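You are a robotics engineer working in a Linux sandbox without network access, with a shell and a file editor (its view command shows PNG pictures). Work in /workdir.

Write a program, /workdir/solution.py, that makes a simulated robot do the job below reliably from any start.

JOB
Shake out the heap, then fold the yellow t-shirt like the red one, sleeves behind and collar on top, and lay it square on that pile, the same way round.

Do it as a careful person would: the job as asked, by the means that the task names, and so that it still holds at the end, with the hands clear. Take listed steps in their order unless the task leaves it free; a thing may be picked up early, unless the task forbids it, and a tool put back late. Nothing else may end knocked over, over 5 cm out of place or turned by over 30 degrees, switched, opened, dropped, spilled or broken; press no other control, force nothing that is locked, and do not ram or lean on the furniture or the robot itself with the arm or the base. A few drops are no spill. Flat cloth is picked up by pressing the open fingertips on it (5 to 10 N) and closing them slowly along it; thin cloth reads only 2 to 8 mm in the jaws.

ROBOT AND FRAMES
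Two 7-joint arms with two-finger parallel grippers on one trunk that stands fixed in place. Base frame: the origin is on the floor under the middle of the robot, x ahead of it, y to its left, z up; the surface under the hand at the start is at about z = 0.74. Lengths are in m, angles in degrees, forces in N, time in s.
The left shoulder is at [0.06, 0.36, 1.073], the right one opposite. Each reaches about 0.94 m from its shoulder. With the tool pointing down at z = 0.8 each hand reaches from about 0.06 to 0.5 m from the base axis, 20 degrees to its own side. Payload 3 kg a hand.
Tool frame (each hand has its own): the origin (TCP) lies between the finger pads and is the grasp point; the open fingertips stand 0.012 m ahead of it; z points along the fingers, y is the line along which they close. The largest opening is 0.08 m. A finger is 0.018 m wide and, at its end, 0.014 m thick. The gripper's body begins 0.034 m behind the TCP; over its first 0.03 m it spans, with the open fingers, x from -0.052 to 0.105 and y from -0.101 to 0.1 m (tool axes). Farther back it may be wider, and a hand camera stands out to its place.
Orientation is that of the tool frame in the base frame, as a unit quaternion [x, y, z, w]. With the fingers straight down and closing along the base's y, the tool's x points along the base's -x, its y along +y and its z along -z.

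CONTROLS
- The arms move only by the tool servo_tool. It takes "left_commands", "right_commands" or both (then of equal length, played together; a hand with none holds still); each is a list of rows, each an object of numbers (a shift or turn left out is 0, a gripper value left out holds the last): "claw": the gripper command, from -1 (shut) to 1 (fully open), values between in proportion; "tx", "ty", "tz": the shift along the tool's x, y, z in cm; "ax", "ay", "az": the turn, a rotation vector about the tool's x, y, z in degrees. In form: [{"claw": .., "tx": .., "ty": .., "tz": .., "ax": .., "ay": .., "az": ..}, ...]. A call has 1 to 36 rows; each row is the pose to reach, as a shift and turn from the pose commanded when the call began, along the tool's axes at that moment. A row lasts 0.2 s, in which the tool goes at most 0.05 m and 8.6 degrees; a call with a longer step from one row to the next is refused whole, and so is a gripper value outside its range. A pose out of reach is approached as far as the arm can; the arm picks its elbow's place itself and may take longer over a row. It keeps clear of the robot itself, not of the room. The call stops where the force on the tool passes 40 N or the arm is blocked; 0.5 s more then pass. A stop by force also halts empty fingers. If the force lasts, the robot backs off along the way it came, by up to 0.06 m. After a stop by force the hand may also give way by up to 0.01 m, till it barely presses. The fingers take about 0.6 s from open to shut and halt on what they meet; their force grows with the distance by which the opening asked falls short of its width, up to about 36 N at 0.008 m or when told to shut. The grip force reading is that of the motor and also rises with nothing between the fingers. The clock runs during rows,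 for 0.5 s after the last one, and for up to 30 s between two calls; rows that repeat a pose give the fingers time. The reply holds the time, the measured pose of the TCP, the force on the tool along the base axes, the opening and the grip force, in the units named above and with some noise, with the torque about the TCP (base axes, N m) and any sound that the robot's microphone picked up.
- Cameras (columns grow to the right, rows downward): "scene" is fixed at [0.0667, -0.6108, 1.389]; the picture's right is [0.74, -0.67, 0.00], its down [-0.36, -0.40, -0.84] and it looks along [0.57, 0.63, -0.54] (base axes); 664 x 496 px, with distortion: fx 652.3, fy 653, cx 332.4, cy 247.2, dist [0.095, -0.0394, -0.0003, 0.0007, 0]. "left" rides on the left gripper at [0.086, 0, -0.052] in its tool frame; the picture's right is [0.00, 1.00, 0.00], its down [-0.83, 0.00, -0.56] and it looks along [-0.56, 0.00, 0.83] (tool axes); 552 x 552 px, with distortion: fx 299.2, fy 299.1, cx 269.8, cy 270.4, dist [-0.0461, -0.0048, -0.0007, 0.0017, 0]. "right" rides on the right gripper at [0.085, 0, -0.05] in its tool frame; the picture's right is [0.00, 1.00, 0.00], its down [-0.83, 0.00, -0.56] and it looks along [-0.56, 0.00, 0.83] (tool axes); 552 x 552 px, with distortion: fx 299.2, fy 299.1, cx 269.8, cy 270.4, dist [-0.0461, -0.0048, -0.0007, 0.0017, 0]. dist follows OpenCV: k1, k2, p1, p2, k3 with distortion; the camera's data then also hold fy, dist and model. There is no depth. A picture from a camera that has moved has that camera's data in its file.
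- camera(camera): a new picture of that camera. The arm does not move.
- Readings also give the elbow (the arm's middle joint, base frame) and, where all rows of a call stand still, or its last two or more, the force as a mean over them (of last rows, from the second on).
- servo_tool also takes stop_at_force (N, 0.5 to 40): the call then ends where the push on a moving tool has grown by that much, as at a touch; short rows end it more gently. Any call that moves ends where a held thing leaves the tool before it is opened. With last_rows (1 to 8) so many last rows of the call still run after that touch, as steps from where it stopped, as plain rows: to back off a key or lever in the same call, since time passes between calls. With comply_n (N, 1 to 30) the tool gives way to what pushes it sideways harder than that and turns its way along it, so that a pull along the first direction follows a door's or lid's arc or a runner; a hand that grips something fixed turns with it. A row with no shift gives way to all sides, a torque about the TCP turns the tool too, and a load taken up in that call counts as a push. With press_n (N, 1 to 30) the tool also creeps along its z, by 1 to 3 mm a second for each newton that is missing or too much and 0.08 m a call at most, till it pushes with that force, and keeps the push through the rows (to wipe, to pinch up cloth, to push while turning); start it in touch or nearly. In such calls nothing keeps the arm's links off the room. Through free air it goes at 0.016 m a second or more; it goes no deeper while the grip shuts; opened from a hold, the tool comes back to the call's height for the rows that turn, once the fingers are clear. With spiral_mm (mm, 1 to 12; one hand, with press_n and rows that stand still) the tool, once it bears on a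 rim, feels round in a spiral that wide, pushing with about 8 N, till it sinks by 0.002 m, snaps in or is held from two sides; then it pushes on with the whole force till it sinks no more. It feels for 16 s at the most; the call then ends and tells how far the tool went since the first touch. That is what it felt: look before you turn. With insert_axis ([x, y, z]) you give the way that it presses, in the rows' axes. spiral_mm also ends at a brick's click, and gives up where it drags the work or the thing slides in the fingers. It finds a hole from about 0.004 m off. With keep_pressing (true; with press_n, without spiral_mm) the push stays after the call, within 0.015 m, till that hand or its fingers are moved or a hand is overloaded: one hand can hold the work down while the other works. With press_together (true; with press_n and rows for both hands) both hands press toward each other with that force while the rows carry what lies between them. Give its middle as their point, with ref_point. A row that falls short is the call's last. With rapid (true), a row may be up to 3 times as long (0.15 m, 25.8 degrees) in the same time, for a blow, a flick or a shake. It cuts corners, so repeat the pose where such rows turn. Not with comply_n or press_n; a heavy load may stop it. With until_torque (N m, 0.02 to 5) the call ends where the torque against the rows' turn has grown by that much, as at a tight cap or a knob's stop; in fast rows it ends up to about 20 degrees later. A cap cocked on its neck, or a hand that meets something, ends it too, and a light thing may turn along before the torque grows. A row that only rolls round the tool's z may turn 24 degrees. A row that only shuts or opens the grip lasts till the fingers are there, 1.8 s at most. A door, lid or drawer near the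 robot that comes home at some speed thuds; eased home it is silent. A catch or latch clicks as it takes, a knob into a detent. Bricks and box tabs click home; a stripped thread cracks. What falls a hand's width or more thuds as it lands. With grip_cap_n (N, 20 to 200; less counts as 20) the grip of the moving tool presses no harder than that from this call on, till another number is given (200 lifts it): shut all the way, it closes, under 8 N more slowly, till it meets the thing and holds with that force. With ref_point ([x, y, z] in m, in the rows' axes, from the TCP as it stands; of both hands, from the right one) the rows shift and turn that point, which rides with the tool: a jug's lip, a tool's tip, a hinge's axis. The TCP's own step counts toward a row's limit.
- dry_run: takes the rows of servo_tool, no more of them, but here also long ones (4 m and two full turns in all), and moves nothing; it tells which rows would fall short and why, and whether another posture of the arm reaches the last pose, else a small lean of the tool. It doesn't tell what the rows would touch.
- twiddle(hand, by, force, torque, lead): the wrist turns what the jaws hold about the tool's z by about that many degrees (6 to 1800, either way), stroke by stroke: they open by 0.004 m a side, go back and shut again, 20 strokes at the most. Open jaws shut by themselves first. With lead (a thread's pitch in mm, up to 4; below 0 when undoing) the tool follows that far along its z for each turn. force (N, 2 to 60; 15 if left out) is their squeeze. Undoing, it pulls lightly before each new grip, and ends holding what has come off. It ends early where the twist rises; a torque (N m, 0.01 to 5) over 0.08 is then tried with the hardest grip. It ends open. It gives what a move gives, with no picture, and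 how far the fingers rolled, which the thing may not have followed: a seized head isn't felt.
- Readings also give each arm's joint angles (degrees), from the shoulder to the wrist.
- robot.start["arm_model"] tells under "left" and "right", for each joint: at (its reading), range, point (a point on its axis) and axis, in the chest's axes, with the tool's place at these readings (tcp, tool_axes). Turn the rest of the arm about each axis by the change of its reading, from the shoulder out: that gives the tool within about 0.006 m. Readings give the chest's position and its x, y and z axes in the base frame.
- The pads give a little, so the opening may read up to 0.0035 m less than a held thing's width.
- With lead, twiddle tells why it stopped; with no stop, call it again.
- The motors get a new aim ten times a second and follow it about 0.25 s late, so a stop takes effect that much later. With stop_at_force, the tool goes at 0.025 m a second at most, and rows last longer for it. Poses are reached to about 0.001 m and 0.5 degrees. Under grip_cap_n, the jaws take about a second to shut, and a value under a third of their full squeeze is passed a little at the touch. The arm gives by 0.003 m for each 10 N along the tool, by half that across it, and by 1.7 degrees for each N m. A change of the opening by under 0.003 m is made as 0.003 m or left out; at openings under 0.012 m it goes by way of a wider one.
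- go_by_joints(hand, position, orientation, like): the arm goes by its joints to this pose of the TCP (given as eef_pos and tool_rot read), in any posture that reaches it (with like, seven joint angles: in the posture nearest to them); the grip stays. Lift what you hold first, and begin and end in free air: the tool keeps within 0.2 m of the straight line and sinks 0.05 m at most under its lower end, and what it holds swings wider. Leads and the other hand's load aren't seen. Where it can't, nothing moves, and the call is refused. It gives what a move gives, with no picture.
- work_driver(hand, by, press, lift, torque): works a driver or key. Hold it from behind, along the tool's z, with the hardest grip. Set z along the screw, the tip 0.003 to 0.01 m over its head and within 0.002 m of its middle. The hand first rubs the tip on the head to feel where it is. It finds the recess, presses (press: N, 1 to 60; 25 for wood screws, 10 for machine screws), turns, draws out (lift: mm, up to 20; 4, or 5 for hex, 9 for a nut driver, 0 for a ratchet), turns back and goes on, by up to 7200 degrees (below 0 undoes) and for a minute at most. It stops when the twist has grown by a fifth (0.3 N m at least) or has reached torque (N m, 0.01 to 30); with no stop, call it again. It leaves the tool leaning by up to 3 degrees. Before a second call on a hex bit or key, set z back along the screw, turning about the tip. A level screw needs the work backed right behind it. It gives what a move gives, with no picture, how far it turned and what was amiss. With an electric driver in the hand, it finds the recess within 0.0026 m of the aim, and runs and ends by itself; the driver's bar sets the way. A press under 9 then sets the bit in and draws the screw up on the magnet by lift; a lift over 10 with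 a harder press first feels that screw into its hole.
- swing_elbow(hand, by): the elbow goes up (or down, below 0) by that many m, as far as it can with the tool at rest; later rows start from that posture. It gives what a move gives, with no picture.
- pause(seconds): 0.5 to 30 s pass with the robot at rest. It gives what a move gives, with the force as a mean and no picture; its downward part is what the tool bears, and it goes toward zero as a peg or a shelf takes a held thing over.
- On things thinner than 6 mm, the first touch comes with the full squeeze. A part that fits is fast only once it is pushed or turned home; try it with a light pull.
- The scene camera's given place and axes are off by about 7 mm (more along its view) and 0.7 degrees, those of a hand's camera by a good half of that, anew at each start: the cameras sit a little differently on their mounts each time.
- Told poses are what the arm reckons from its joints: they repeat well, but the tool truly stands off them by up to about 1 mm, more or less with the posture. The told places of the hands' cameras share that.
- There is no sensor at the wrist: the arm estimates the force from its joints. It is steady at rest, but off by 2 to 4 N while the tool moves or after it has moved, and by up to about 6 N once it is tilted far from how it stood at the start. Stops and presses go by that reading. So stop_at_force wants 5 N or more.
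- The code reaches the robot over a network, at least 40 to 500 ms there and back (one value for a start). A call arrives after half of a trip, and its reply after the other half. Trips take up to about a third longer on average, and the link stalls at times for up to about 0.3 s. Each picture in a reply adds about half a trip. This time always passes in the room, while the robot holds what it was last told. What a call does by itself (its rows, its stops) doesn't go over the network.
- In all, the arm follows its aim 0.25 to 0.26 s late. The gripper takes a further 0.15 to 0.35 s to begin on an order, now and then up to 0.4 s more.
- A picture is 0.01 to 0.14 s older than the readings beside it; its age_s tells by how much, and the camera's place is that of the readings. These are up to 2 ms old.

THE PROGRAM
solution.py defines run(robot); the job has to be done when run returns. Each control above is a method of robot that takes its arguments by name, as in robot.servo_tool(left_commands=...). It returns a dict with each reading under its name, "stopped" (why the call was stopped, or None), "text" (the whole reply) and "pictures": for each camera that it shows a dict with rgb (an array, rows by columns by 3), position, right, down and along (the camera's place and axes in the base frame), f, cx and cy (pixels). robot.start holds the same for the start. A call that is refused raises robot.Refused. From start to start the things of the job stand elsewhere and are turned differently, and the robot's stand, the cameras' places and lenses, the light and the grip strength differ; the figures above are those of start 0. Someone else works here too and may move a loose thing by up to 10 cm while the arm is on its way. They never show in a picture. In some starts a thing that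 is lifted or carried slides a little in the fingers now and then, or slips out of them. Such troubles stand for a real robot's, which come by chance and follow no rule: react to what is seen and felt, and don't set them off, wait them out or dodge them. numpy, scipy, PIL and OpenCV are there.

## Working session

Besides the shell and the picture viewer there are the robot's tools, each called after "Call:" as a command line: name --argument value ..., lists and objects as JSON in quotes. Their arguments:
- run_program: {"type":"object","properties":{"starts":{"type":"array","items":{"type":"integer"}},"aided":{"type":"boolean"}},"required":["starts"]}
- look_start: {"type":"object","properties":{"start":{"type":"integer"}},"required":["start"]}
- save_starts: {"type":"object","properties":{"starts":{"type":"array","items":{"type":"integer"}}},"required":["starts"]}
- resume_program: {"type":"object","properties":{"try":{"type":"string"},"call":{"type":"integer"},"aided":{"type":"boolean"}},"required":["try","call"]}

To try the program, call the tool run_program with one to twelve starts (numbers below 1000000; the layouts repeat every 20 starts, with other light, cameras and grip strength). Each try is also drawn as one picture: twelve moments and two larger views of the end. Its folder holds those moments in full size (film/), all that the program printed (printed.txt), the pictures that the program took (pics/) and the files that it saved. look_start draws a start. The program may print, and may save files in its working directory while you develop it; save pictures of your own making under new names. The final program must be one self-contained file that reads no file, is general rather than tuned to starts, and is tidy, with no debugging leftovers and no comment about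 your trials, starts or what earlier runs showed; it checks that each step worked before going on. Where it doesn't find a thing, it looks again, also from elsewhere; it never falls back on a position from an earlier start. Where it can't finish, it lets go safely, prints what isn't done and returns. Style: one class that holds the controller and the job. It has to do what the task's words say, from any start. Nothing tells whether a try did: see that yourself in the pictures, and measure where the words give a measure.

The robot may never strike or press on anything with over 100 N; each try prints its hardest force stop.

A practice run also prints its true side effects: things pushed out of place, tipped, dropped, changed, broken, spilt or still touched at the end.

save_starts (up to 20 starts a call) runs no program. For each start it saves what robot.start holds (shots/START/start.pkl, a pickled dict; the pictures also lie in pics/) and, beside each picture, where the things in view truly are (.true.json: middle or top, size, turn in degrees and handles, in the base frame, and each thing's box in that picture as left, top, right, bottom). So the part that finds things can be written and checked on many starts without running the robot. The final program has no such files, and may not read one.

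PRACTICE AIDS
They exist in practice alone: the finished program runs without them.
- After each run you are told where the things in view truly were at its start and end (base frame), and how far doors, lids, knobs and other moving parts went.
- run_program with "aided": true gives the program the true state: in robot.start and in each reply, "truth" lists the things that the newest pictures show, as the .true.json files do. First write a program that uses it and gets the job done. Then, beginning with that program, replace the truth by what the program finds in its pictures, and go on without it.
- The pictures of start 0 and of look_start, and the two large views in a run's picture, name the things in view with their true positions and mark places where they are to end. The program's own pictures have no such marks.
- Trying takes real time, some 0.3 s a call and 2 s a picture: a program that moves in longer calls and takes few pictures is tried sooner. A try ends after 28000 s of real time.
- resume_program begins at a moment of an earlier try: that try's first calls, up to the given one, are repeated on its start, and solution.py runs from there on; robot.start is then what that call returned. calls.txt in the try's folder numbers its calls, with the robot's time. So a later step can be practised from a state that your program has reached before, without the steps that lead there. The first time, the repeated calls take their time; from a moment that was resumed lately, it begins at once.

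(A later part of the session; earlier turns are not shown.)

```bash
cd /workdir; cat dev/core.py | sed -n 1,460p
```

```text
"""Shake out a heaped yellow t-shirt, fold it and lay it square on the pile of folded ones."""
import cv2
import numpy as np
from scipy.interpolate import CubicHermiteSpline
from scipy.ndimage import gaussian_filter1d
from scipy.spatial.transform import Rotation
from scipy.stats import trim_mean

HANDS = ("left", "right")
SIDE = {"left": 1.0, "right": -1.0}
OPEN, SHUT = 1.0, -1.0
TABLE_Z = 0.74
PILE_HEIGHT = 0.042
PACKET_HEIGHT = 0.022
CELL = 0.002                    # m per cell of the top-down map
MAP_X, MAP_Y = (0.12, 1.04), (-0.90, 0.50)
HAND_RIM = [(x, side * y, -0.05) for x, y in ((-0.052, 0.06), (-0.035, 0.102), (0.035, 0.102), (0.115, 0.025))
            for side in (1, -1)]
ELBOW_UP = [15, -7, 0, 143, 0, 44, -75]         # joint angles at the ready place
ELBOW_OUT = [-82, 44, 100, 139, -51, 62, -38]


def norm(v):
    return float(np.linalg.norm(v))


def unit(v):
    return np.asarray(v, float) / max(norm(v), 1e-9)


def across(v):
    """The plane vector v turned a quarter turn to the left."""
    return np.array([-v[1], v[0]])


def heading(v):
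    return float(np.degrees(np.arctan2(v[1], v[0])))


def direction(degrees):
    return np.array([np.cos(np.radians(degrees)), np.sin(np.radians(degrees))])


def wrap(degrees, about=0.0, period=360.0):
    return (degrees - about + period / 2) % period - period / 2 + about


class ShirtFolder:
    """Controller and job. A step that fails raises RuntimeError; heights count from the table."""

    def __init__(self, robot):
        self.robot = robot
        self.state = dict(robot.start)
        chest = np.array(robot.start["chest position"])
        self.shoulder = {h: chest + robot.start["arm_model"][h]["point"][0] for h in HANDS}
        self.yaw = {h: 0.0 for h in HANDS}
        self.lean = {h: np.zeros(2) for h in HANDS}
        self.grid = np.stack(np.meshgrid(np.arange(*MAP_X, CELL), np.arange(*MAP_Y, CELL), indexing="ij"), -1)
        self.near = self.far = self.left = self.middle = None
        self.camera_error = np.zeros(3)                     # the right camera's tilt in x and y, and its height's error
        self.doubted = None                                 # a mask that a closer look did not bear out
        self.pile = self.home = self.pile_size = None       # the pile's and its home's (centre, heading)
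        self.stacked = False

    # ------------------------------------------------------------------ motion

    @staticmethod
    def attitude(yaw, lean):
        """Fingers down, turned by yaw about the vertical, their tips then leant along a plane vector (degrees)."""
        return (Rotation.from_rotvec([lean[1], -lean[0], 0.0], degrees=True)
                * Rotation.from_euler("z", yaw, degrees=True) * Rotation.from_quat([0, 1, 0, 0]))

    @staticmethod
    def claw(opening):
        return opening / 0.04 - 1.0

    @staticmethod
    def over(point, height):
        return np.array([point[0], point[1], TABLE_Z + height])

    def place(self, hand):
        return np.array(self.state[hand + "_eef_pos"])

    def holds(self, hand):
        return 0.0012 < self.state[hand + "_finger_gap"] < 0.02

    def lean_to_reach(self, hand, point, lean=(0.0, 0.0), most=40):
        """The lean nearest to the wished one that keeps the wrist within the arm's range, or None."""
        out = unit(point[:2] - self.shoulder[hand][:2])
        for extra in sorted(range(-most, most + 1), key=abs):
            trial = np.asarray(lean) + extra * out
            cos, sin = direction(norm(trial))
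            axis = np.r_[unit(trial) * sin, -cos]
            arm = point - 0.207 * axis - self.shoulder[hand]
            if 0.235 < np.hypot(arm @ axis, norm(arm - (arm @ axis) * axis) - 0.088) < 0.705:
                return trial
        return None

    def into_wall(self, pose):
        """How far a hand at a pose would reach into the wall, or into the door that stands out beside the table."""
        if self.far is None:
            return 0.0
        rim = pose[:3] + self.attitude(pose[3], pose[4:]).apply(HAND_RIM)
        wall = self.far - np.interp(rim[:, 1] - self.left, [0.015, 0.04, 0.10], [0.008, 0.125, 0.16])
        return max(0.0, float((rim[:, 0] - wall).max()))

    @staticmethod
    def between(start, goal, step):
        """Evenly spaced poses after start up to goal; both hold x, y, z, yaw and lean for each hand."""
        turn = 160.0 * step if step < 0.05 else 22.0
        rows = max(max(norm(change[:3]) / step, norm(change[3:]) / turn) for change in goal - start)
        count = max(1, int(np.ceil(rows - 1e-6)))
        return [start + (goal - start) * i / count for i in range(1, count + 1)]

    def move(self, ways, step=0.11, settle=1, **options):
        """Lead the hands together through waypoints (dicts with any of at, yaw, lean and claw)."""
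        hands = list(ways)
        wish = last = np.array([np.r_[self.place(h), self.yaw[h], self.lean[h]] for h in hands])
        rows = []
        for k in range(max(map(len, ways.values()))):
            points = [way[min(k, len(way) - 1)] for way in ways.values()]
            goal = np.array([np.r_[point.get("at", old[:3]), point.get("yaw", old[3]), point.get("lean", old[4:])]
                             for point, old in zip(points, wish)])
            for poses in self.between(wish, goal, step):
                for hand, pose in zip(hands, poses):
                    lean = self.lean_to_reach(hand, pose[:3], pose[4:])
                    if lean is not None:
                        pose[4:] = lean
                    pose[0] -= self.into_wall(pose)
                rows += [(part, [point.get("claw") for point in points]) for part in self.between(last, poses, step)]
                last = poses
            wish = goal
        rows += rows[-1:] * settle
        if step >= 0.05:
            options["rapid"] = True
        return all(self.play(hands, rows[first:first + 36], options) for first in range(0, len(rows), 36))

    def go(self, ways, **options):
        if not self.move(ways, **options):
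            raise RuntimeError("a move was cut short")

    def play(self, hands, rows, options):
        """One servo call through poses given in the base frame; tells whether it ran to its end."""
        commands = {}
        for i, hand in enumerate(hands):
            back = Rotation.from_quat(self.state[hand + "_tool_rot"]).inv()
            commands[hand + "_commands"] = []
            for poses, claws in rows:
                shift = back.apply(poses[i, :3] - self.place(hand)) * 100.0
                turn = (back * self.attitude(poses[i, 3], poses[i, 4:])).as_rotvec(degrees=True)
                row = dict(zip(("tx", "ty", "tz", "ax", "ay", "az"), map(float, [*shift, *turn])))
                if claws[i] is not None:
                    row["claw"] = float(claws[i])
                commands[hand + "_commands"].append(row)
        reply = self.robot.servo_tool(**commands, **options)
        self.state.update(reply)
        for i, hand in enumerate(hands):
            self.read_attitude(hand, [poses[i] for poses, _ in rows])
        return not reply["stopped"] and "out of reach" not in reply["text"]

    def read_attitude(self, hand, path):
        """Yaw and lean from the measured orientation, the yaw counted on from the nearest pose of the path."""
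        measured = Rotation.from_quat(self.state[hand + "_tool_rot"])
        axis = measured.apply([0, 0, 1])
        self.lean[hand] = unit(axis[:2]) * np.degrees(np.arccos(np.clip(-axis[2], -1, 1)))
        yaw = heading((measured.inv() * self.attitude(0.0, self.lean[hand])).apply([1, 0, 0]))
        nearest = min(path[::-1], key=lambda pose: norm(pose[:3] - self.place(hand)) + abs(wrap(pose[3] - yaw)) / 500)
        self.yaw[hand] = wrap(yaw, nearest[3])

    @staticmethod
    def rest(hand):
        return dict(at=[0.38, SIDE[hand] * 0.42, 1.10], yaw=-SIDE[hand] * 45.0, lean=(0, 0), claw=OPEN)

    def back_off(self, hands):
        """Free arms that are stuck at the robot's body: each hand goes ahead, outward and up."""
        for hand in hands:
            way = np.array([1.0, 0.2 * SIDE[hand], 1.2])
            self.move({hand: [dict(at=self.place(hand) + distance * way) for distance in (0.02, 0.08)]}, step=0.03)

    def get_ready(self, **postures):
        """Bring the arms into known postures over the table; an elbow held out lets the hands work close together."""
        ready = {h: dict(at=[0.5, SIDE[h] * 0.24, 0.97], yaw=-SIDE[h] * 90.0, lean=(0, 0)) for h in postures}
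        self.go({h: [pose] for h, pose in ready.items()})
        for hand, joints in postures.items():
            if np.abs(np.subtract(self.state[hand + "_joint angles"], joints)).max() > 15:
                orientation = self.attitude(ready[hand]["yaw"], (0, 0)).as_quat().tolist()
                self.state.update(self.robot.go_by_joints(hand=hand, position=ready[hand]["at"],
                                                          orientation=orientation, like=joints))

    # -------------------------------------------------------------- perception

    def picture(self, camera):
        return self.robot.camera(camera=camera)["pictures"][camera]

    def look(self, point, height, facing=1):
        """A picture of the right hand's camera from over a point, facing ahead (1) or back (-1)."""
        rise = self.place("right")
        rise[2] = max(rise[2], TABLE_Z + 0.2)
        view = dict(at=self.over(point, height), yaw=90.0 - 90.0 * facing, lean=(-15 * facing, 0), claw=OPEN)
        ways = {"left": [self.rest("left")], "right": [dict(at=rise), view]}
        if not self.move(ways):
            self.back_off(HANDS)
            self.go(ways)
        picture = self.picture("right")
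        lever = facing * (picture["position"][2] - TABLE_Z)
        return {**picture, "position": picture["position"] - self.camera_error * (lever, lever, 1.0)}

    def overview(self, shift=(0.0, 0.0)):
        return self.look(np.array([min(self.near + 0.24, 0.57), self.middle - 0.04]) + shift, 0.49)

    def top_view(self, picture, height, grid=None):
        """The picture laid onto a level plane; black where it shows nothing."""
        grid = self.grid if grid is None else grid
        offset = np.concatenate([grid, np.full(grid.shape[:2] + (1,), TABLE_Z + height)], -1) - picture["position"]
        depth = np.maximum(offset @ picture["along"], 1e-3)
        x, y = offset @ picture["right"] / depth, offset @ picture["down"] / depth
        k1, k2, p1, p2, k3 = picture.get("dist", np.zeros(5))
        r2 = np.minimum(x * x + y * y, 3.0)
        radial = 1 + r2 * (k1 + r2 * (k2 + r2 * k3))
        column = picture["f"] * (x * radial + 2 * p1 * x * y + p2 * (r2 + 2 * x * x)) + picture["cx"]
        row = picture.get("fy", picture["f"]) * (y * radial + p1 * (r2 + 2 * y * y) + 2 * p2 * x * y) + picture["cy"]
        view = cv2.remap(picture["rgb"], column.astype(np.float32), row.astype(np.float32), cv2.INTER_LINEAR)
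        return view.astype(np.float32)

    def colours(self, picture, height):
        """Top-down masks of the green mat and of yellow and red cloth."""
        r, g, b = np.moveaxis(cv2.GaussianBlur(self.top_view(picture, height), (0, 0), 0.6) + 1.0, -1, 0)
        lit = r + g + b > 60
        return dict(green=lit & (g > 1.1 * r) & (g > 0.9 * b),
                    yellow=lit & (r > 0.97 * g) & ((g - b > 0.39 * r) | (g > 235) & (b < 0.75 * g)),
                    red=lit & (g < 0.55 * r) & (b > 0.6 * g) & (b < 0.7 * r))

    @staticmethod
    def largest(mask, opening=3):
        """The largest connected piece of a mask, without holes."""
        mask = cv2.morphologyEx(mask.astype(np.uint8), cv2.MORPH_OPEN, np.ones((opening, opening), np.uint8))
        outlines, _ = cv2.findContours(mask, cv2.RETR_EXTERNAL, cv2.CHAIN_APPROX_NONE)
        piece = np.zeros_like(mask)
        if outlines:
            cv2.drawContours(piece, [max(outlines, key=cv2.contourArea)], -1, 1, -1)
        return piece.astype(bool)

    def outline(self, mask):
        """Points along the rim of a mask, running with the mask on their left."""
        outlines, _ = cv2.findContours(mask.astype(np.uint8), cv2.RETR_EXTERNAL, cv2.CHAIN_APPROX_NONE)
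        cells = max(outlines, key=len)[:, 0]
        rim = self.grid[cells[:, 1], cells[:, 0]]
        return rim if cv2.contourArea(rim.astype(np.float32), True) > 0 else rim[::-1]

    def sides(self, mask, origin, axis, stations):
        """The right and left limits of a mask at these distances along an axis."""
        offset = self.grid[mask] - origin
        slices = [(offset @ across(axis))[np.abs(offset @ axis - station) < 0.003] for station in stations]
        return np.array([(part.min(), part.max()) if len(part) else (0.0, 0.0) for part in slices])

    def oblong(self, mask):
        """Centre, heading, length and the reach to both sides along it of a roughly rectangular mask that lies along x."""
        points = self.grid[mask]
        centre, _, angle = cv2.minAreaRect(points.astype(np.float32))
        centre, angle = np.array(centre), wrap(angle, 0.0, 90.0)
        for _ in range(3):
            axis = direction(angle)
            along = (points - centre) @ axis
            stations = np.linspace(along.min() + 0.04, along.max() - 0.04, 15)
            limits = self.sides(mask, centre, axis, stations)
            slope, offset = np.polyfit(stations, limits.mean(1), 1)
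            centre = centre + offset * across(axis) + (along.min() + along.max()) / 2 * axis
            angle += np.degrees(np.arctan(slope))
        return dict(centre=centre, heading=angle, length=float(np.ptp(along)), limits=limits * [-1, 1])

    def seam(self, picture, line, depths, height):
        """The contrast of a dark seam that runs beside a line, between two distances to its left."""
        along = np.gradient(line, axis=0)
        normal = across(along.T).T / (np.linalg.norm(along, axis=1, keepdims=True) + 1e-9)
        depth = np.arange(depths[0] - 0.004, depths[1] + 0.0045, 0.001)
        shade = np.log(self.top_view(picture, height, line[:, None] + normal[:, None] * depth[:, None])[..., 1] + 5)
        parts = np.array([part.mean(0) for part in np.array_split(shade, 7)])
        return float(np.median((np.minimum(parts[:, :-8], parts[:, 8:]) - parts[:, 4:-4]).max(1)))

    def table_edges(self, picture):
        """The near, left and far edge of the mat, or None."""
        mat = self.largest(self.colours(picture, 0.0)["green"], 5)
        if mat.sum() * CELL ** 2 < 0.12:
            return None
        x, y = self.grid[..., 0], self.grid[..., 1]
        columns = np.abs(y[0] - picture["position"][1] - 0.05) < 0.12
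        rows = np.abs(x[:, 0] - picture["position"][0] - 0.04) < 0.08
        return np.array([trim_mean(edge, 0.3) for edge in (np.where(mat, x, 9.0).min(0)[columns],
                                                           np.where(mat, y, -9.0).max(1)[rows],
                                                           np.where(mat, x, -9.0).max(0)[columns])])

    def survey(self):
        """Find the table's edges. Seen from three places they also tell how the camera sits on its mount."""
        for x, y in ((0.45, -0.10), (0.40, -0.05), (0.48, -0.20)):
            views = [self.look((x + dx, y + dy), 0.49, facing)
                     for dx, dy, facing in ((-0.07, 0.0, -1), (0.07, 0.0, 1), (-0.07, 0.16, 1))]
            edges = [self.table_edges(view) for view in views]
            if all(found is not None for found in edges) and np.ptp(edges, axis=0)[:2].max() < 0.04:
                break
        else:
            raise RuntimeError("the table is not in sight")
        eyes, height = np.array([view["position"][[0, 1, 0]] for view in views]), views[0]["position"][2] - TABLE_Z
        levers = height + (edges - eyes) ** 2 / height
        tilt = ((edges[1] - edges[0]) / (levers[0] + levers[1]))[[0, 1, 0]]
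        (_, first, second), baseline = edges - tilt * levers, eyes[2] - eyes[1]
        stretch = np.clip((first - second) @ baseline / (baseline @ baseline), -0.03, 0.03)
        self.camera_error = np.r_[tilt[:2], stretch * height]
        self.near, self.left, self.far = first - stretch * (first - eyes[1])
        self.middle = min(self.left - 0.235, 0.0)

    def cloth_mask(self, picture, height, colour="yellow"):
        """The largest piece of a colour that lies on the table, and not on the wall behind it."""
        x, y = self.grid[..., 0], self.grid[..., 1]
        eye = picture["position"] - (0.0, 0.0, TABLE_Z)
        foot = eye[0] + (x - eye[0]) * eye[2] / (eye[2] - height)
        on_table = (x > self.near - 0.09) & (foot < self.far - 0.012) & (y < self.left + 0.03)
        return self.largest(self.colours(picture, height)[colour] & on_table, 4)

    def see_shirt(self, height=0.005):
        """A picture of the work place and the shirt's mask in it."""
        for shift in ((0.0, 0.0), (-0.05, 0.08), (0.0, -0.3)):
            picture = self.overview(shift)
            mask = self.cloth_mask(picture, height)
            if mask.sum() * CELL ** 2 > 0.012:
                return picture, mask
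        raise RuntimeError("the yellow shirt is not in sight")

    def pile_top(self):
        """The colour and the height of what lies uppermost on the pile."""
        return ("yellow", PILE_HEIGHT + PACKET_HEIGHT) if self.stacked else ("red", PILE_HEIGHT)

    def see_pile(self):
        """Measure the pile from straight above; gives the picture and the mask of its top."""
        colour, height = self.pile_top()
        elsewhere = [(self.near + 0.17, self.middle - y) for y in (0.45, 0.1, 0.65)]
        point = self.pile[0] if self.pile else elsewhere.pop(0)
        for _ in range(6):
            picture = self.look(point, 0.36)
            mask = self.cloth_mask(picture, height, colour)
            if mask.sum() * CELL ** 2 > 0.005:
                top = self.oblong(mask)
                if norm(top["centre"] - point) < 0.09 and 0.17 < top["length"] < 0.3:
                    self.pile = (top["centre"], top["heading"])
                    self.pile_size = self.pile_size or (top["length"], float(np.median(top["limits"].sum(1))))
                    return picture, mask
                point = top["centre"]
            elif elsewhere:
                point = elsewhere.pop(0)
        raise RuntimeError("the pile is not in sight")

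    def has_moved(self, hand, mask, colour, height, point, radius):
        """Whether the hand's camera shows the place round a point otherwise than the mask has it.

        A mask that has come out the same again after such a doubt is trusted.
        """
        if self.doubted is not None and (mask & self.doubted).sum() > 0.85 * (mask | self.doubted).sum():
            self.doubted = None
            return False
        masks = self.colours(self.picture(hand), height)
        seen = (np.linalg.norm(self.grid - point, axis=-1) < radius) & (masks[colour] | masks["green"])
        moved = seen.sum() > 100 and (masks[colour] == mask)[seen].mean() < 0.75
        self.doubted = mask if moved else None
        return moved

    def corners(self, mask):
        """Convex corners of the outline, each with its place, its way inward and its sharpness from 0 to 1."""
        rim = self.outline(mask)
        arms = [np.roll(rim, shift, 0) - rim for shift in (12, -12)]
        inward = sum(arm / (np.linalg.norm(arm, axis=1, keepdims=True) + 1e-9) for arm in arms) / 2
        convex = (across(arms[1].T).T * arms[0]).sum(1) > 0
        sharp = np.linalg.norm(inward, axis=1) * convex
        found = []
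        for i in np.argsort(-sharp):
            if sharp[i] > 0.25 and all(norm(rim[i] - other["at"]) > 0.03 for other in found):
                found.append(dict(at=rim[i], inward=unit(inward[i]), sharp=float(sharp[i]), index=i))
        return found or [dict(at=rim[0], inward=unit(rim.mean(0) - rim[0]), sharp=0.0, index=0)]

    def find_hem(self, picture, mask, corners):
        """The two corners between which a straight edge with the hem's stitching runs, or None."""
        rim = self.outline(mask)
        best, hem = 0.05, None
        for a in corners:
            for b in corners:
                edge = np.roll(rim, -a["index"], 0)[:(b["index"] - a["index"]) % len(rim) + 1]
                chord = b["at"] - a["at"]
                if 0.25 < norm(chord) < 0.36 and np.abs((edge - a["at"]) @ across(unit(chord))).max() < 0.03:
                    line = gaussian_filter1d(edge, 4, axis=0, mode="nearest")[10:-10]
                    score = self.seam(picture, line, (0.008, 0.023), 0.005) * min(a["sharp"], b["sharp"], 0.6) / 0.6
                    if score > best:
                        best, hem = score, [a, b]
        return hem

    def neck_points(self, mask, origin, axis):
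        """The two ends of the collar, which stand out at the end of the mask that the axis points away from."""
        rim = self.outline(mask)
        along, aside = (rim - origin) @ axis, (rim - origin) @ across(axis)
        return [rim[np.argmin(np.where(np.abs(aside - 0.05 * side) < 0.035, along, np.inf))] for side in (1, -1)]

    def flat_shirt(self, mask):
        """Neck, axis and length of a shirt that lies flat in the work place with its collar near, or None."""
        points = self.grid[mask]
        body = points[np.abs(points[:, 0] - points[:, 0].max() + 0.07) < 0.03].mean(0)
        neck = np.array([points[:, 0].min(), points[points[:, 0] < points[:, 0].min() + 0.06, 1].mean()])
        neck = np.mean(self.neck_points(mask, neck, unit(body - neck)), axis=0)
        axis = unit(body - neck)
        length = float(np.percentile((points - neck) @ axis, 99.5))
        body = self.sides(mask, neck, axis, np.linspace(0.22, length - 0.03, 6)) * [-1, 1]
        sleeves = self.sides(mask, neck, axis, np.linspace(0.09, 0.16, 4)) * [-1, 1]
        collar = self.sides(mask, neck, axis, [0.012]) * [-1, 1]
        flat = (0.405 < length < 0.46 and np.abs(body - 0.158).max() < 0.017 and collar.max() < 0.11
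                and sleeves.min() > 0.145 and sleeves.max() < 0.27)
        placed = abs(heading(axis)) < 8 and abs(neck[1] - self.middle) < 0.05 and -0.012 < neck[0] - self.near < 0.045
        return dict(neck=neck, axis=axis, length=length) if flat and placed else None

    def neckline(self, picture, neck, axis, height, play=0.005):
        """The contrast of the deep front neckline below a collar, up to play aside; the axis points down the shirt."""
        cos, sin = direction(np.linspace(-55, 55, 70))
        arc = neck + np.outer(0.06 * sin, across(axis)) - np.outer(0.065 * (1 - cos), axis)
        return max(self.seam(picture, arc + depth * axis + aside * across(axis), (-0.004, 0.004), height)
                   for depth in np.arange(0.056, 0.081, 0.004) for aside in np.linspace(-play, play, 7))

    # ---------------------------------------------------------------- gripping

    def pinch(self, grips, mask, opening, thickness=0.005):
        """Press the open fingertips on the cloth and shut them; tells whether all hands hold it.

        A grip has at, yaw, lean and draw, the way that the jaws' middle goes while they shut.
        """
        claw = self.claw(opening)
        centre = np.mean([grip["at"] for grip in grips.values()], axis=0)
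        ways = {h: [self.rest(h)] for h in HANDS}
        for hand, grip in grips.items():
            apart = 0.03 * unit(grip["at"] - centre)
            ways[hand] = [dict(at=self.over(grip["at"] + apart, 0.18), yaw=grip["yaw"], lean=grip["lean"], claw=claw),
                          dict(at=self.over(grip["at"], thickness + 0.07)),
                          dict(at=self.over(grip["at"], thickness + 0.025))]
        self.go(ways)
        hand = next(iter(grips))
        if self.has_moved(hand, mask, "yellow", thickness, grips[hand]["at"], 0.045):
            self.go({h: [dict(at=self.place(h) + [0, 0, 0.1])] for h in grips})
            return False
        self.move({h: [dict(at=self.over(grip["at"], thickness + 0.0125))] for h, grip in grips.items()}, step=0.01, settle=0)
        commands = {}
        for hand, grip in grips.items():
            draw = Rotation.from_quat(self.state[hand + "_tool_rot"]).inv().apply([*grip["draw"], 0.0]) * 100.0
            commands[hand + "_commands"] = [dict(claw=claw)] * 8 + [
                dict(claw=claw + (SHUT - claw) * min(1.0, (i + 1) / 5), az=0.3 * (-1) ** i,
                     tx=draw[0] * min(1.0, i / 5) + 0.03 * (-1) ** i, ty=draw[1] * min(1.0, i / 5)) for i in range(8)]
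        self.state.update(self.robot.servo_tool(**commands, press_n=8))
        if all(self.holds(h) for h in grips):
            return True
        self.let_go(grips)
        return False

    @staticmethod
    def edge_grip(edge, inward, inset, opening, yaw, lean=(0.0, 0.0)):
        """A grip whose inner finger stays put while the outer one sweeps the cloth's edge up to it."""
        return dict(at=edge + inward * (inset - opening / 2), yaw=yaw, lean=lean, draw=inward * (opening / 2 - 0.002))

    def let_go(self, hands, wipe=(0.0, 0.0), opening=0.034, unhook=False):
```

```bash
cd /workdir; cat dev/core.py | sed -n '461,$p'
```

```text
        """Open the fingers, stroke the cloth's edge down along the plane vector wipe, and rise.

        To unhook, the fingertips turn toward each other as they rise, out of any fold that lies round them.
        """
        path = ((0, 0.001, 0), (0, 0.002, 0), (0, 0.003, 0), (0.5, 0.003, 0), (1, 0.007, 0),
                (1, 0.03, 0.5), (1, 0.06, 1), (1, 0.12, 1))
        ways = {h: [] for h in hands}
        for share, rise, inward in path:
            for hand in hands:
                shift, lean = share * np.asarray(wipe), self.lean[hand]
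                if unhook:
                    shift = shift + (0.0, -0.016 * inward * SIDE[hand])
                    lean = lean + (13.0 * share, -15.0 * inward * SIDE[hand])
                ways[hand].append(dict(at=self.place(hand) + [*shift, rise], lean=lean, claw=self.claw(opening)))
        if not self.move(ways, step=0.049, settle=0):
            self.back_off(hands)

    def put_down(self):
        """Lower whatever the fingers are shut on to the table, clear of its edges, and let it go."""
        hands = [h for h in HANDS if self.state[h + "_finger_gap"] < 0.02]
        if hands:
            ways = {}
            for hand in hands:
                x, y, z = self.place(hand)
                spot = (np.clip(x, self.near + 0.2, self.near + 0.4), np.clip(y, self.middle - 0.2, self.middle + 0.17))
                ways[hand] = [dict(at=[*spot, max(z, TABLE_Z + 0.15)]), dict(at=self.over(spot, 0.08), lean=(0, 0))]
            self.move(ways, step=0.048)
            self.let_go(hands)

    # --------------------------------------------------------------- spreading

    def carry(self, hands, stations, span, **options):
        """Move the hands as the ends of a level line through stations: its middle, height and heading."""
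        return self.move({h: [dict(at=self.over((x, y) + SIDE[h] * span / 2 * direction(line), height),
                                   yaw=line - 90.0 - SIDE[h] * 90.0, lean=(0, 0))
                              for x, y, height, line in stations] for h in hands}, **options)

    def pull_taut(self, station, widest):
        """Part the hands till the cloth between them pulls; gives the span at which it just hangs straight."""
        free = self.carry(HANDS, [station], widest, step=0.01, settle=0, stop_at_force=6)
        return norm(self.place("left") - self.place("right")) - (0.0 if free else 0.012)

    def spread(self, points, mask, lay):
        """Take the cloth at a point for each hand, pull it taut, shake it and lay it down dragging.

        Held by the hem it is laid "outward" or, after a quarter turn, "sideways"; held anywhere else, "inward".
        Gives where the held corners came to lie, or None.
        """
        hands = list(points)
        chord = points["left"] - points["right"] if len(hands) == 2 else np.array([0.0, 0.3])
        line, span = wrap(heading(chord), 90.0), norm(chord)
        opening = 0.04
        grips = {h: dict(at=points[h], yaw=line - 90.0 - SIDE[h] * 90.0, lean=(0, 0), draw=(0, 0)) for h in hands}
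        if lay != "inward":
            inward = across(unit(chord)) * np.sign((self.grid[mask].mean(0) - points["left"]) @ across(chord))
            opening = 0.031
            grips = {h: self.edge_grip(points[h] - 0.0156 * inward, inward, 0.026, opening, grips[h]["yaw"]) for h in hands}
        self.get_ready(left=ELBOW_UP, right=ELBOW_UP if lay == "inward" and span > 0.24 else ELBOW_OUT)
        if not self.pinch(grips, mask, opening):
            return None
        x, y = self.near + 0.2, self.middle
        start = np.mean([points[h] - SIDE[h] * chord / 2 for h in hands], axis=0)
        ok = self.carry(hands, np.linspace([*start, 0.12, line], [x, y, 0.43, 90.0], 4), span - 0.005, step=0.08, settle=0)
        if ok and len(hands) == 2:
            span = self.pull_taut((x, y, 0.43, 90.0), 0.5 if lay == "inward" else 0.305)
        ok = ok and self.carry(hands, [(x, y, z, 90.0) for z in (0.51, 0.40, 0.51, 0.40, 0.45)], span, step=0.14, settle=0)
        if lay == "inward":
            wipe, y = (0.0, 0.0), min(y, self.left - 0.03 - span / 2)
            stations = [(self.near + ahead, y, z, 90.0) for ahead, z in ((0.40, 0.43), (0.39, 0.37), (0.12, 0.07), (0.06, 0.03))]
        elif lay == "outward":
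            wipe, first = (0.03, 0.0), max(self.near - 0.06, 0.23)
            stations = [(first, y, 0.41, 90.0), (first, y, 0.33, 90.0),
                        (self.near + 0.322, y, 0.07, 90.0), (self.near + 0.422, y, 0.024, 90.0)]
        else:
            wipe, x = (0.0, 0.03), min(self.near + 0.24, 0.56)
            stations = [*np.linspace([x, y, 0.45, 90.0], [x, -0.21, 0.42, 180.0], 4),
                        (x, -0.08, 0.08, 180.0), (x, 0.0, 0.024, 180.0)]
        if not (ok and self.carry(hands, stations, span, step=0.07)):
            self.put_down()
            return None
        released = [self.place(h)[:2] + wipe for h in hands]
        self.let_go(hands, wipe, 0.04)
        return released

    def can_take(self, hand, point):
        inside = self.near + 0.012 < point[0] < self.far - 0.1
        clear = point[1] > self.middle - (0.24 if point[0] > self.near + 0.25 else 0.36)
        return inside and clear and self.lean_to_reach(hand, self.over(point, 0.014), most=18) is not None

    def arms_pass(self, points):
        """Whether each hand keeps to its own side of the other arm."""
        for hand, other in (HANDS, HANDS[::-1]):
            arm, offset = points[other] - self.shoulder[other][:2], points[hand] - self.shoulder[other][:2]
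            if offset @ arm < arm @ arm and SIDE[hand] * offset @ across(unit(arm)) < 0.07:
                return False
        chord = points["left"] - points["right"]
        return norm(chord) > (0.16 if chord[1] > 0.11 else 0.25)

    def share_out(self, pair, inset, line=90.0):
        """Give each hand one of two corners, so that from right to left they lie about along line; None if out of reach."""
        spots = sorted((corner["at"] + inset * corner["inward"] for corner in pair), key=lambda at: -at @ direction(line))
        for hands in (HANDS, HANDS[::-1]):
            points = {h: spots[hands.index(h)] for h in HANDS}
            if self.arms_pass(points) and all(self.can_take(h, at) for h, at in points.items()):
                return points
        return None

    def guess_grips(self, corners, inset, released, both):
        """Corners that are likely to open the cloth: far apart, and one or both far from where it was held last."""
        def promise(pair):
            hung = (min if both else max)(abs(corner["at"][0] - released[0][0]) for corner in pair) if released else 0.0
            return norm(pair[0]["at"] - pair[1]["at"]) + 0.05 * sum(corner["sharp"] for corner in pair) + 2.0 * hung

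        pairs = sorted(((a, b) for i, a in enumerate(corners) for b in corners[:i]), key=promise, reverse=True)
        return next(filter(None, (self.share_out(pair, inset) for pair in pairs[:4])), None)

    def single_grip(self, mask, corners, inset):
        """The most outlying corner that a hand can take, or else the cloth's nearest part."""
        points = self.grid[mask]
        centre = points.mean(0)
        spots = [corner["at"] + inset * corner["inward"] for corner in corners]
        spots.sort(key=lambda at: -norm(at - centre))
        spots.append(points[np.argmin(np.linalg.norm(points - (self.near + 0.2, self.middle), axis=1))])
        for at in spots:
            hand = "left" if at[1] > self.middle else "right"
            if self.can_take(hand, at):
                return {hand: at}
        raise RuntimeError("the yellow shirt is out of reach")

    def lay_flat(self):
        """Spread the shirt till it lies flat on its front, the collar toward the robot."""
        lays, released, misses, turned = ["inward"], None, 0, False
        for _ in range(20):
            picture, mask = self.see_shirt()
            shirt = self.flat_shirt(mask)
            if shirt:
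                neck = shirt["neck"] + 0.05 * shirt["axis"]
                if self.neckline(self.look(neck, 0.26), shirt["neck"], shirt["axis"], 0.005) < 0.033:
                    return {**shirt, "turned": turned}
                released = [shirt["neck"] + shirt["length"] * shirt["axis"] + side * across(shirt["axis"])
                            for side in (0.16, -0.16)]
            corners = self.corners(mask)
            hem = None if lays[-2:] == ["outward"] * 2 and not shirt else self.find_hem(picture, mask, corners)
            if not hem and (shirt or lays[-1] == "sideways"):
                hem = [max(corners, key=lambda corner: 0.03 * corner["sharp"] - norm(corner["at"] - at)) for at in released]
                if max(norm(corner["at"] - at) for corner, at in zip(hem, released)) > 0.07:
                    hem = None
            inset = 0.022 + 0.008 * min(misses, 2)
            points = hem and self.share_out(hem, inset, 0.0 if lays[-1] == "sideways" else 90.0)
            lay = "inward" if not points else "sideways" if shirt else "outward"
            points = points or self.guess_grips(corners, inset, released, both=lays[-1] == "outward")
            if not points or misses > 2:
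                points, lay = self.single_grip(mask, corners, inset), "inward"
            try:
                result = self.spread(points, mask, lay)
            except RuntimeError:
                result = None
            if result:
                lays.append(lay)
                released, misses, turned = result, 0, lay == "sideways" or turned and lay == "outward"
            else:
                misses += 1
        raise RuntimeError("the shirt does not come to lie flat")

    # ----------------------------------------------------------------- folding

    def flap(self, folds, mask, inset, rise, end, lean=0.0, thickness=0.005):
        """Carry edges of the cloth in an arc to their targets. folds: hand -> (edge, target, yaw)."""
        opening = inset + 0.005
        ways, grips = {}, {}
        for hand, (edge, target, yaw) in folds.items():
            way, radius = unit(target - edge), norm(target - edge) / 2 - inset
            grips[hand] = self.edge_grip(edge, way, inset, opening, yaw, (0.0, -SIDE[hand] * lean))
            ways[hand] = [dict(at=self.over((edge + target) / 2 - way * radius * direction(angle)[0],
                                            0.016 + end * angle / 180 + rise * radius * direction(angle)[1]),
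                               lean=grips[hand]["lean"]) for angle in range(30, 181, 30)]
        if self.pinch(grips, mask, opening, thickness):
            self.go(ways, step=0.045 if len(folds) == 2 else 0.03)
            if not all(self.holds(h) for h in folds):
                raise RuntimeError("the cloth slipped out of the fingers")
            self.let_go(folds, 0.04 * way, 0.027, unhook=len(folds) == 2)

    def fold_side(self, hand, shirt, mask, part):
        """Fold one side's "hem" or "sleeve" in over the back, or tuck in a "tip" that sticks out.

        Tells whether there was anything to do. On a shirt that was turned over the sleeves lie doubled on top
        and spring back a little, so they are folded deeper.
        """
        neck, axis, out = shirt["neck"], shirt["axis"], SIDE[hand] * across(shirt["axis"])
        stations = {"hem": [shirt["length"] - 0.04], "sleeve": [0.135, 0.145], "tip": np.linspace(0.05, 0.23, 19)}[part]
        reach = np.abs(self.sides(mask, neck, axis, stations)[:, int(hand == "left")])
        station, width = stations[reach.argmax()], reach.max() - 0.003
        fold = self.pile_size[1] / 2 + 0.002
        if part == "tip":
            fold = np.abs(self.sides(mask, neck, axis, [0.25, 0.28])[:, int(hand == "left")]).mean()
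            needed, inset, target = width > fold + 0.012, np.clip(width - fold, 0.018, 0.03), station * axis
        elif part == "sleeve":
            needed, inset = width > fold + 0.045, 0.03
            target = 0.11 * axis + (2 * (fold - 0.007 * shirt["turned"]) - width) * out
        else:
            needed, inset, target = width > fold + 0.04, 0.03, station * axis + (2 * fold - width) * out
        if needed:
            self.flap({hand: (neck + station * axis + width * out, neck + target, heading(axis))}, mask, inset, 0.85, 0.012)
        return needed

    def fold_sides(self, shirt):
        """Fold both sides in over the back, first at the hem and then at the sleeves."""
        self.get_ready(right=ELBOW_UP)
        for _ in range(7):
            _, mask = self.see_shirt()
            if norm(np.mean(self.neck_points(mask, shirt["neck"], shirt["axis"]), axis=0) - shirt["neck"]) > 0.025:
                raise RuntimeError("the shirt has shifted")
            if not any(sum(self.fold_side(hand, shirt, mask, part) for hand in HANDS) for part in ("hem", "sleeve", "tip")):
                return

    def check_shape(self, picture, height, lengths, slack, taper=0.035):
        """Measure the folded shirt, and make sure that it has the pile's width, one of these lengths and straight sides."""
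        shape = self.oblong(self.cloth_mask(picture, height))
        excess = shape["limits"] - self.pile_size[1] / 2
        if not (-0.005 - slack < np.median(excess.sum(1)) < 0.025 + slack
                and lengths[0] - slack < shape["length"] < lengths[1] + slack):
            raise RuntimeError("the fold has not the size of the pile")
        if (excess.max(0) - np.median(excess, axis=0)).max() > 0.013 + slack or np.ptp(excess.sum(1)) > taper + slack:
            raise RuntimeError("the fold is not square")
        return shape

    def fold_across(self, slack):
        """Carry the collar end over the hem, which brings the front up."""
        for _ in range(4):
            picture, mask = self.see_shirt(0.012)
            if self.oblong(mask)["length"] < 0.39:
                lengths = self.pile_size[0] + np.array([-0.008, 0.036])
                return self.check_shape(picture, PACKET_HEIGHT, lengths, slack + 0.005)
            strip = self.check_shape(picture, 0.012, (0.39, 0.47), slack + 0.002, taper=0.055)
            axis = direction(strip["heading"])
            neck = strip["centre"] - strip["length"] / 2 * axis
            folds = {h: (neck + 0.015 * axis + SIDE[h] * 0.07 * across(axis),
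                         neck + (2 * self.pile_size[0] + 0.044) * axis + SIDE[h] * 0.073 * across(axis),
                         strip["heading"] - SIDE[h] * 90.0) for h in HANDS}
            self.get_ready(left=ELBOW_UP, right=ELBOW_OUT)
            self.flap(folds, mask, 0.036, 0.6, 0.018, lean=8.0, thickness=0.008)
        raise RuntimeError("the collar end cannot be picked up")

    # ---------------------------------------------------------------- stacking

    def push_pose(self, centre, angle, side, gap, height):
        """The right hand with its open fingertips beside the pile, to push it to the left (1) or the right (-1)."""
        way, lean = side * across(direction(angle)), 12.0 if side > 0 else 27.0
        cos, sin = direction(lean)
        behind = self.pile_size[1] / 2 + 0.011 + gap + 0.009 * cos + 0.012 * sin
        return dict(at=self.over(centre - behind * way, height + 0.012 * cos + 0.009 * sin),
                    yaw=angle - side * 90.0, lean=lean * way, claw=OPEN)

    def push_pile(self, mask, goal, angle):
        """Steer the pile to a place, always pushing square to its side."""
        (start, turned), side = self.pile, np.sign(goal[1] - self.pile[0][1])
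        ends = sorted([(start[1], start[0], turned), (goal[1], goal[0], angle)])
        y, x, angles = np.transpose(ends)
        course = CubicHermiteSpline(y, x, -np.tan(np.radians(angles)))
        poses = [(np.array([course(at), at]), -np.degrees(np.arctan(course(at, 1))))
                 for at in np.linspace(start[1], goal[1], 2 + int(abs(goal[1] - start[1]) / 0.04))]
        self.go({"right": [self.push_pose(*poses[0], side, 0.025, height) for height in (0.18, 0.075)]})
        if self.has_moved("right", mask, *self.pile_top(), start, 0.15):
            return
        self.home = self.home or self.pile
        if self.move({"right": [self.push_pose(*poses[0], side, gap, 0.002) for gap in (0.025, 0.008)]}, step=0.018, settle=0):
            self.move({"right": [self.push_pose(*pose, side, 0.0, 0.002) for pose in poses[1:]]}, step=0.016)
        back = np.r_[-side * across(direction(self.yaw["right"] + side * 90.0)), 0.0]
        self.pile = (self.place("right")[:2] - 0.11 * back[:2], angle)
        self.go({"right": [dict(at=self.place("right") + 0.02 * back + [0, 0, 0.01]),
                           dict(at=self.place("right") + 0.03 * back + [0, 0, 0.15])]}, step=0.048, settle=0)

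    def slide_pile(self, goal, angle, tolerance, run_up):
        """Slide the pile to a place; where it is too near to be steered, it is first backed off by run_up."""
        self.get_ready(right=ELBOW_UP)
        for _ in range(8):
            picture, mask = self.see_pile()
            miss, turn = np.abs(goal - self.pile[0]), abs(angle - self.pile[1])
            if miss.max() < tolerance and turn < 300.0 * tolerance:
                return picture
            if miss[1] > 3.0 * miss[0] + 0.005 * turn:
                self.push_pile(mask, goal, angle)
            else:
                self.push_pile(mask, goal + (0.0, run_up), angle)
        raise RuntimeError("the pile does not slide to its place")

    def fetch_pile(self, packet):
        """Slide the pile in front of the folded shirt, where both hands reach it."""
        goal = packet["centre"] - (packet["length"] / 2 + 0.165) * direction(packet["heading"])
        self.slide_pile(np.array([max(goal[0], self.near + 0.055), goal[1]]), packet["heading"], 0.022, -0.22)

    def take_packet(self):
        """Take the folded shirt by the corners of its fold; gives the picture that it was found in."""
        for _ in range(4):
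            picture, mask = self.see_shirt(0.015)
            packet = self.oblong(mask)
            axis, asides = direction(packet["heading"]), [SIDE[h] * 0.07 for h in HANDS]
            depths = self.sides(mask, packet["centre"], across(axis), asides)[:, 1]
            grips = {h: self.edge_grip(packet["centre"] + aside * across(axis) - depth * axis, axis, 0.028, 0.036,
                                       packet["heading"] - SIDE[h] * 90.0, (0.0, -SIDE[h] * 8.0))
                     for h, aside, depth in zip(HANDS, asides, depths)}
            self.get_ready(left=ELBOW_UP, right=ELBOW_OUT)
            if self.pinch(grips, mask, 0.036, 0.012):
                return picture
        raise RuntimeError("the folded shirt cannot be picked up")

    def pile_creep(self):
        """How far the pile has been dragged along by the shirt, as the hands' cameras see its near end."""
        creeps = []
        for hand in HANDS:
            end = self.grid[self.largest(self.colours(self.picture(hand), PILE_HEIGHT - 0.008)["red"])]
            if len(end) > 100:
                creeps.append(np.percentile((self.pile[0] - end) @ direction(self.pile[1]), 99) - self.pile_size[0] / 2)
        creeps = [creep for creep in creeps if -0.012 < creep < 0.04]
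        return float(np.mean(creeps)) if creeps else 0.0

    def stack(self):
        """Draw the folded shirt onto the pile, following the pile where that gives way."""
        pile = self.oblong(self.cloth_mask(self.take_packet(), PILE_HEIGHT, "red"))
        self.pile, way = (pile["centre"], pile["heading"]), direction(pile["heading"])
        half = norm(self.place("left") - self.place("right")) / 2 + 0.002

        def above(hand, ahead, height):
            at = self.pile[0] + (ahead - self.pile_size[0] / 2) * way + SIDE[hand] * half * across(way)
            return dict(at=self.over(at, PILE_HEIGHT + height), yaw=self.pile[1] - SIDE[hand] * 90.0,
                        lean=(0.0, -SIDE[hand] * 8.0))

        self.go({h: [dict(at=self.place(h) + [0.0, 0.0, 0.05]), dict(at=self.place(h) + [-0.02, 0.0, 0.085]),
                     above(h, 0.11, 0.065), above(h, 0.045, 0.05)] for h in HANDS}, step=0.03)
        self.pile = (self.pile[0] - self.pile_creep() * way, self.pile[1])
        self.go({h: [above(h, 0.021, 0.04), above(h, 0.012, 0.026)] for h in HANDS}, step=0.02)
        self.let_go(HANDS, opening=0.04)

    def check_stack(self, slack):
        """Make sure that the shirt covers the pile, neatly folded and with its collar on top."""
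        self.stacked = False
        picture, height = self.look(self.pile[0], 0.36), PILE_HEIGHT + PACKET_HEIGHT - 0.004
        packet = self.check_shape(picture, height, self.pile_size[0] + np.array([-0.004, 0.024]), slack + 0.002)
        way = direction(packet["heading"])
        red = self.grid[self.colours(picture, PILE_HEIGHT)["red"]] - packet["centre"]
        beyond = (np.abs(red @ np.c_[way, across(way)]) - np.divide(self.pile_size, 2)).max(1)
        if np.count_nonzero((beyond > 0.022 + slack) & (beyond < 0.1)) > 25:
            raise RuntimeError("the shirt does not lie square on the pile")
        neck = packet["centre"] + packet["length"] / 2 * way
        if self.neckline(picture, neck, -way, height + 0.004, 0.015 + slack) < 0.045 - slack:
            raise RuntimeError("the collar does not show in the middle")
        self.stacked = True

    def uncover_pile(self):
        """Lift a badly laid shirt from the pile, back to the work place."""
        for _ in range(4):
            mask = self.cloth_mask(self.look(self.pile[0], 0.36), PILE_HEIGHT + 0.012)
            points = self.grid[cv2.erode(mask.astype(np.uint8), np.ones((11, 11), np.uint8)) > 0]
            distance = np.linalg.norm(points - self.pile[0], axis=1)
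            if not (distance < 0.095).any():
                return
            self.get_ready(right=ELBOW_UP)
            grip = dict(at=points[distance.argmin()], yaw=0.0, lean=(0, 0), draw=(0, 0))
            if self.pinch({"right": grip}, mask, 0.04, PILE_HEIGHT + 0.01):
                first, last = ((self.near + 0.36, self.middle + aside) for aside in (0.07, -0.17))
                self.move({"right": [dict(at=self.over(at, height)) for at, height in
                                     ((grip["at"], 0.42), (first, 0.42), (first, 0.26), (last, 0.05))]}, step=0.07)
                self.let_go(["right"])
        raise RuntimeError("the shirt lies badly on the pile")

    # --------------------------------------------------------------------- job

    def restore_pile(self):
        """Have the pile where it stood at first, with nothing on it but a neatly folded shirt."""
        if self.pile is None:
            self.survey()
            self.see_pile()
        elif not self.stacked:
            self.uncover_pile()
        if self.home:
            self.slide_pile(*self.home, 0.021, 0.22)
            self.home = None

    def finish(self, slack):
        """Do what is left of the job; slack widens the tolerances."""
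        self.restore_pile()
        if not self.stacked:
            self.fold_sides(self.lay_flat())
            self.fetch_pile(self.fold_across(slack))
            self.stack()
            self.check_stack(slack)
            self.restore_pile()
        self.check_stack(slack + 0.004)

    def succeeds(self, step, *arguments):
        """Run a step; after a failure the hands let go."""
        try:
            step(*arguments)
            return True
        except (RuntimeError, self.robot.Refused) as trouble:
            print("Trouble:", trouble)
            self.put_down()
            return False

    def do_job(self):
        if any(self.succeeds(self.finish, slack) for slack in (0.0, 0.0, 0.003, 0.006, 0.012)):
            print("Done: the yellow t-shirt lies folded on the pile.")
        else:
            print("Not done: the yellow t-shirt does not lie neatly folded on the pile.")
            if not self.succeeds(self.restore_pile):
                print("Not done: the pile may not stand where it stood.")
        self.move({h: [dict(at=self.place(h) + [0, 0, 0.03]), self.rest(h)] for h in HANDS})


def run(robot):
    ShirtFolder(robot).do_job()
```

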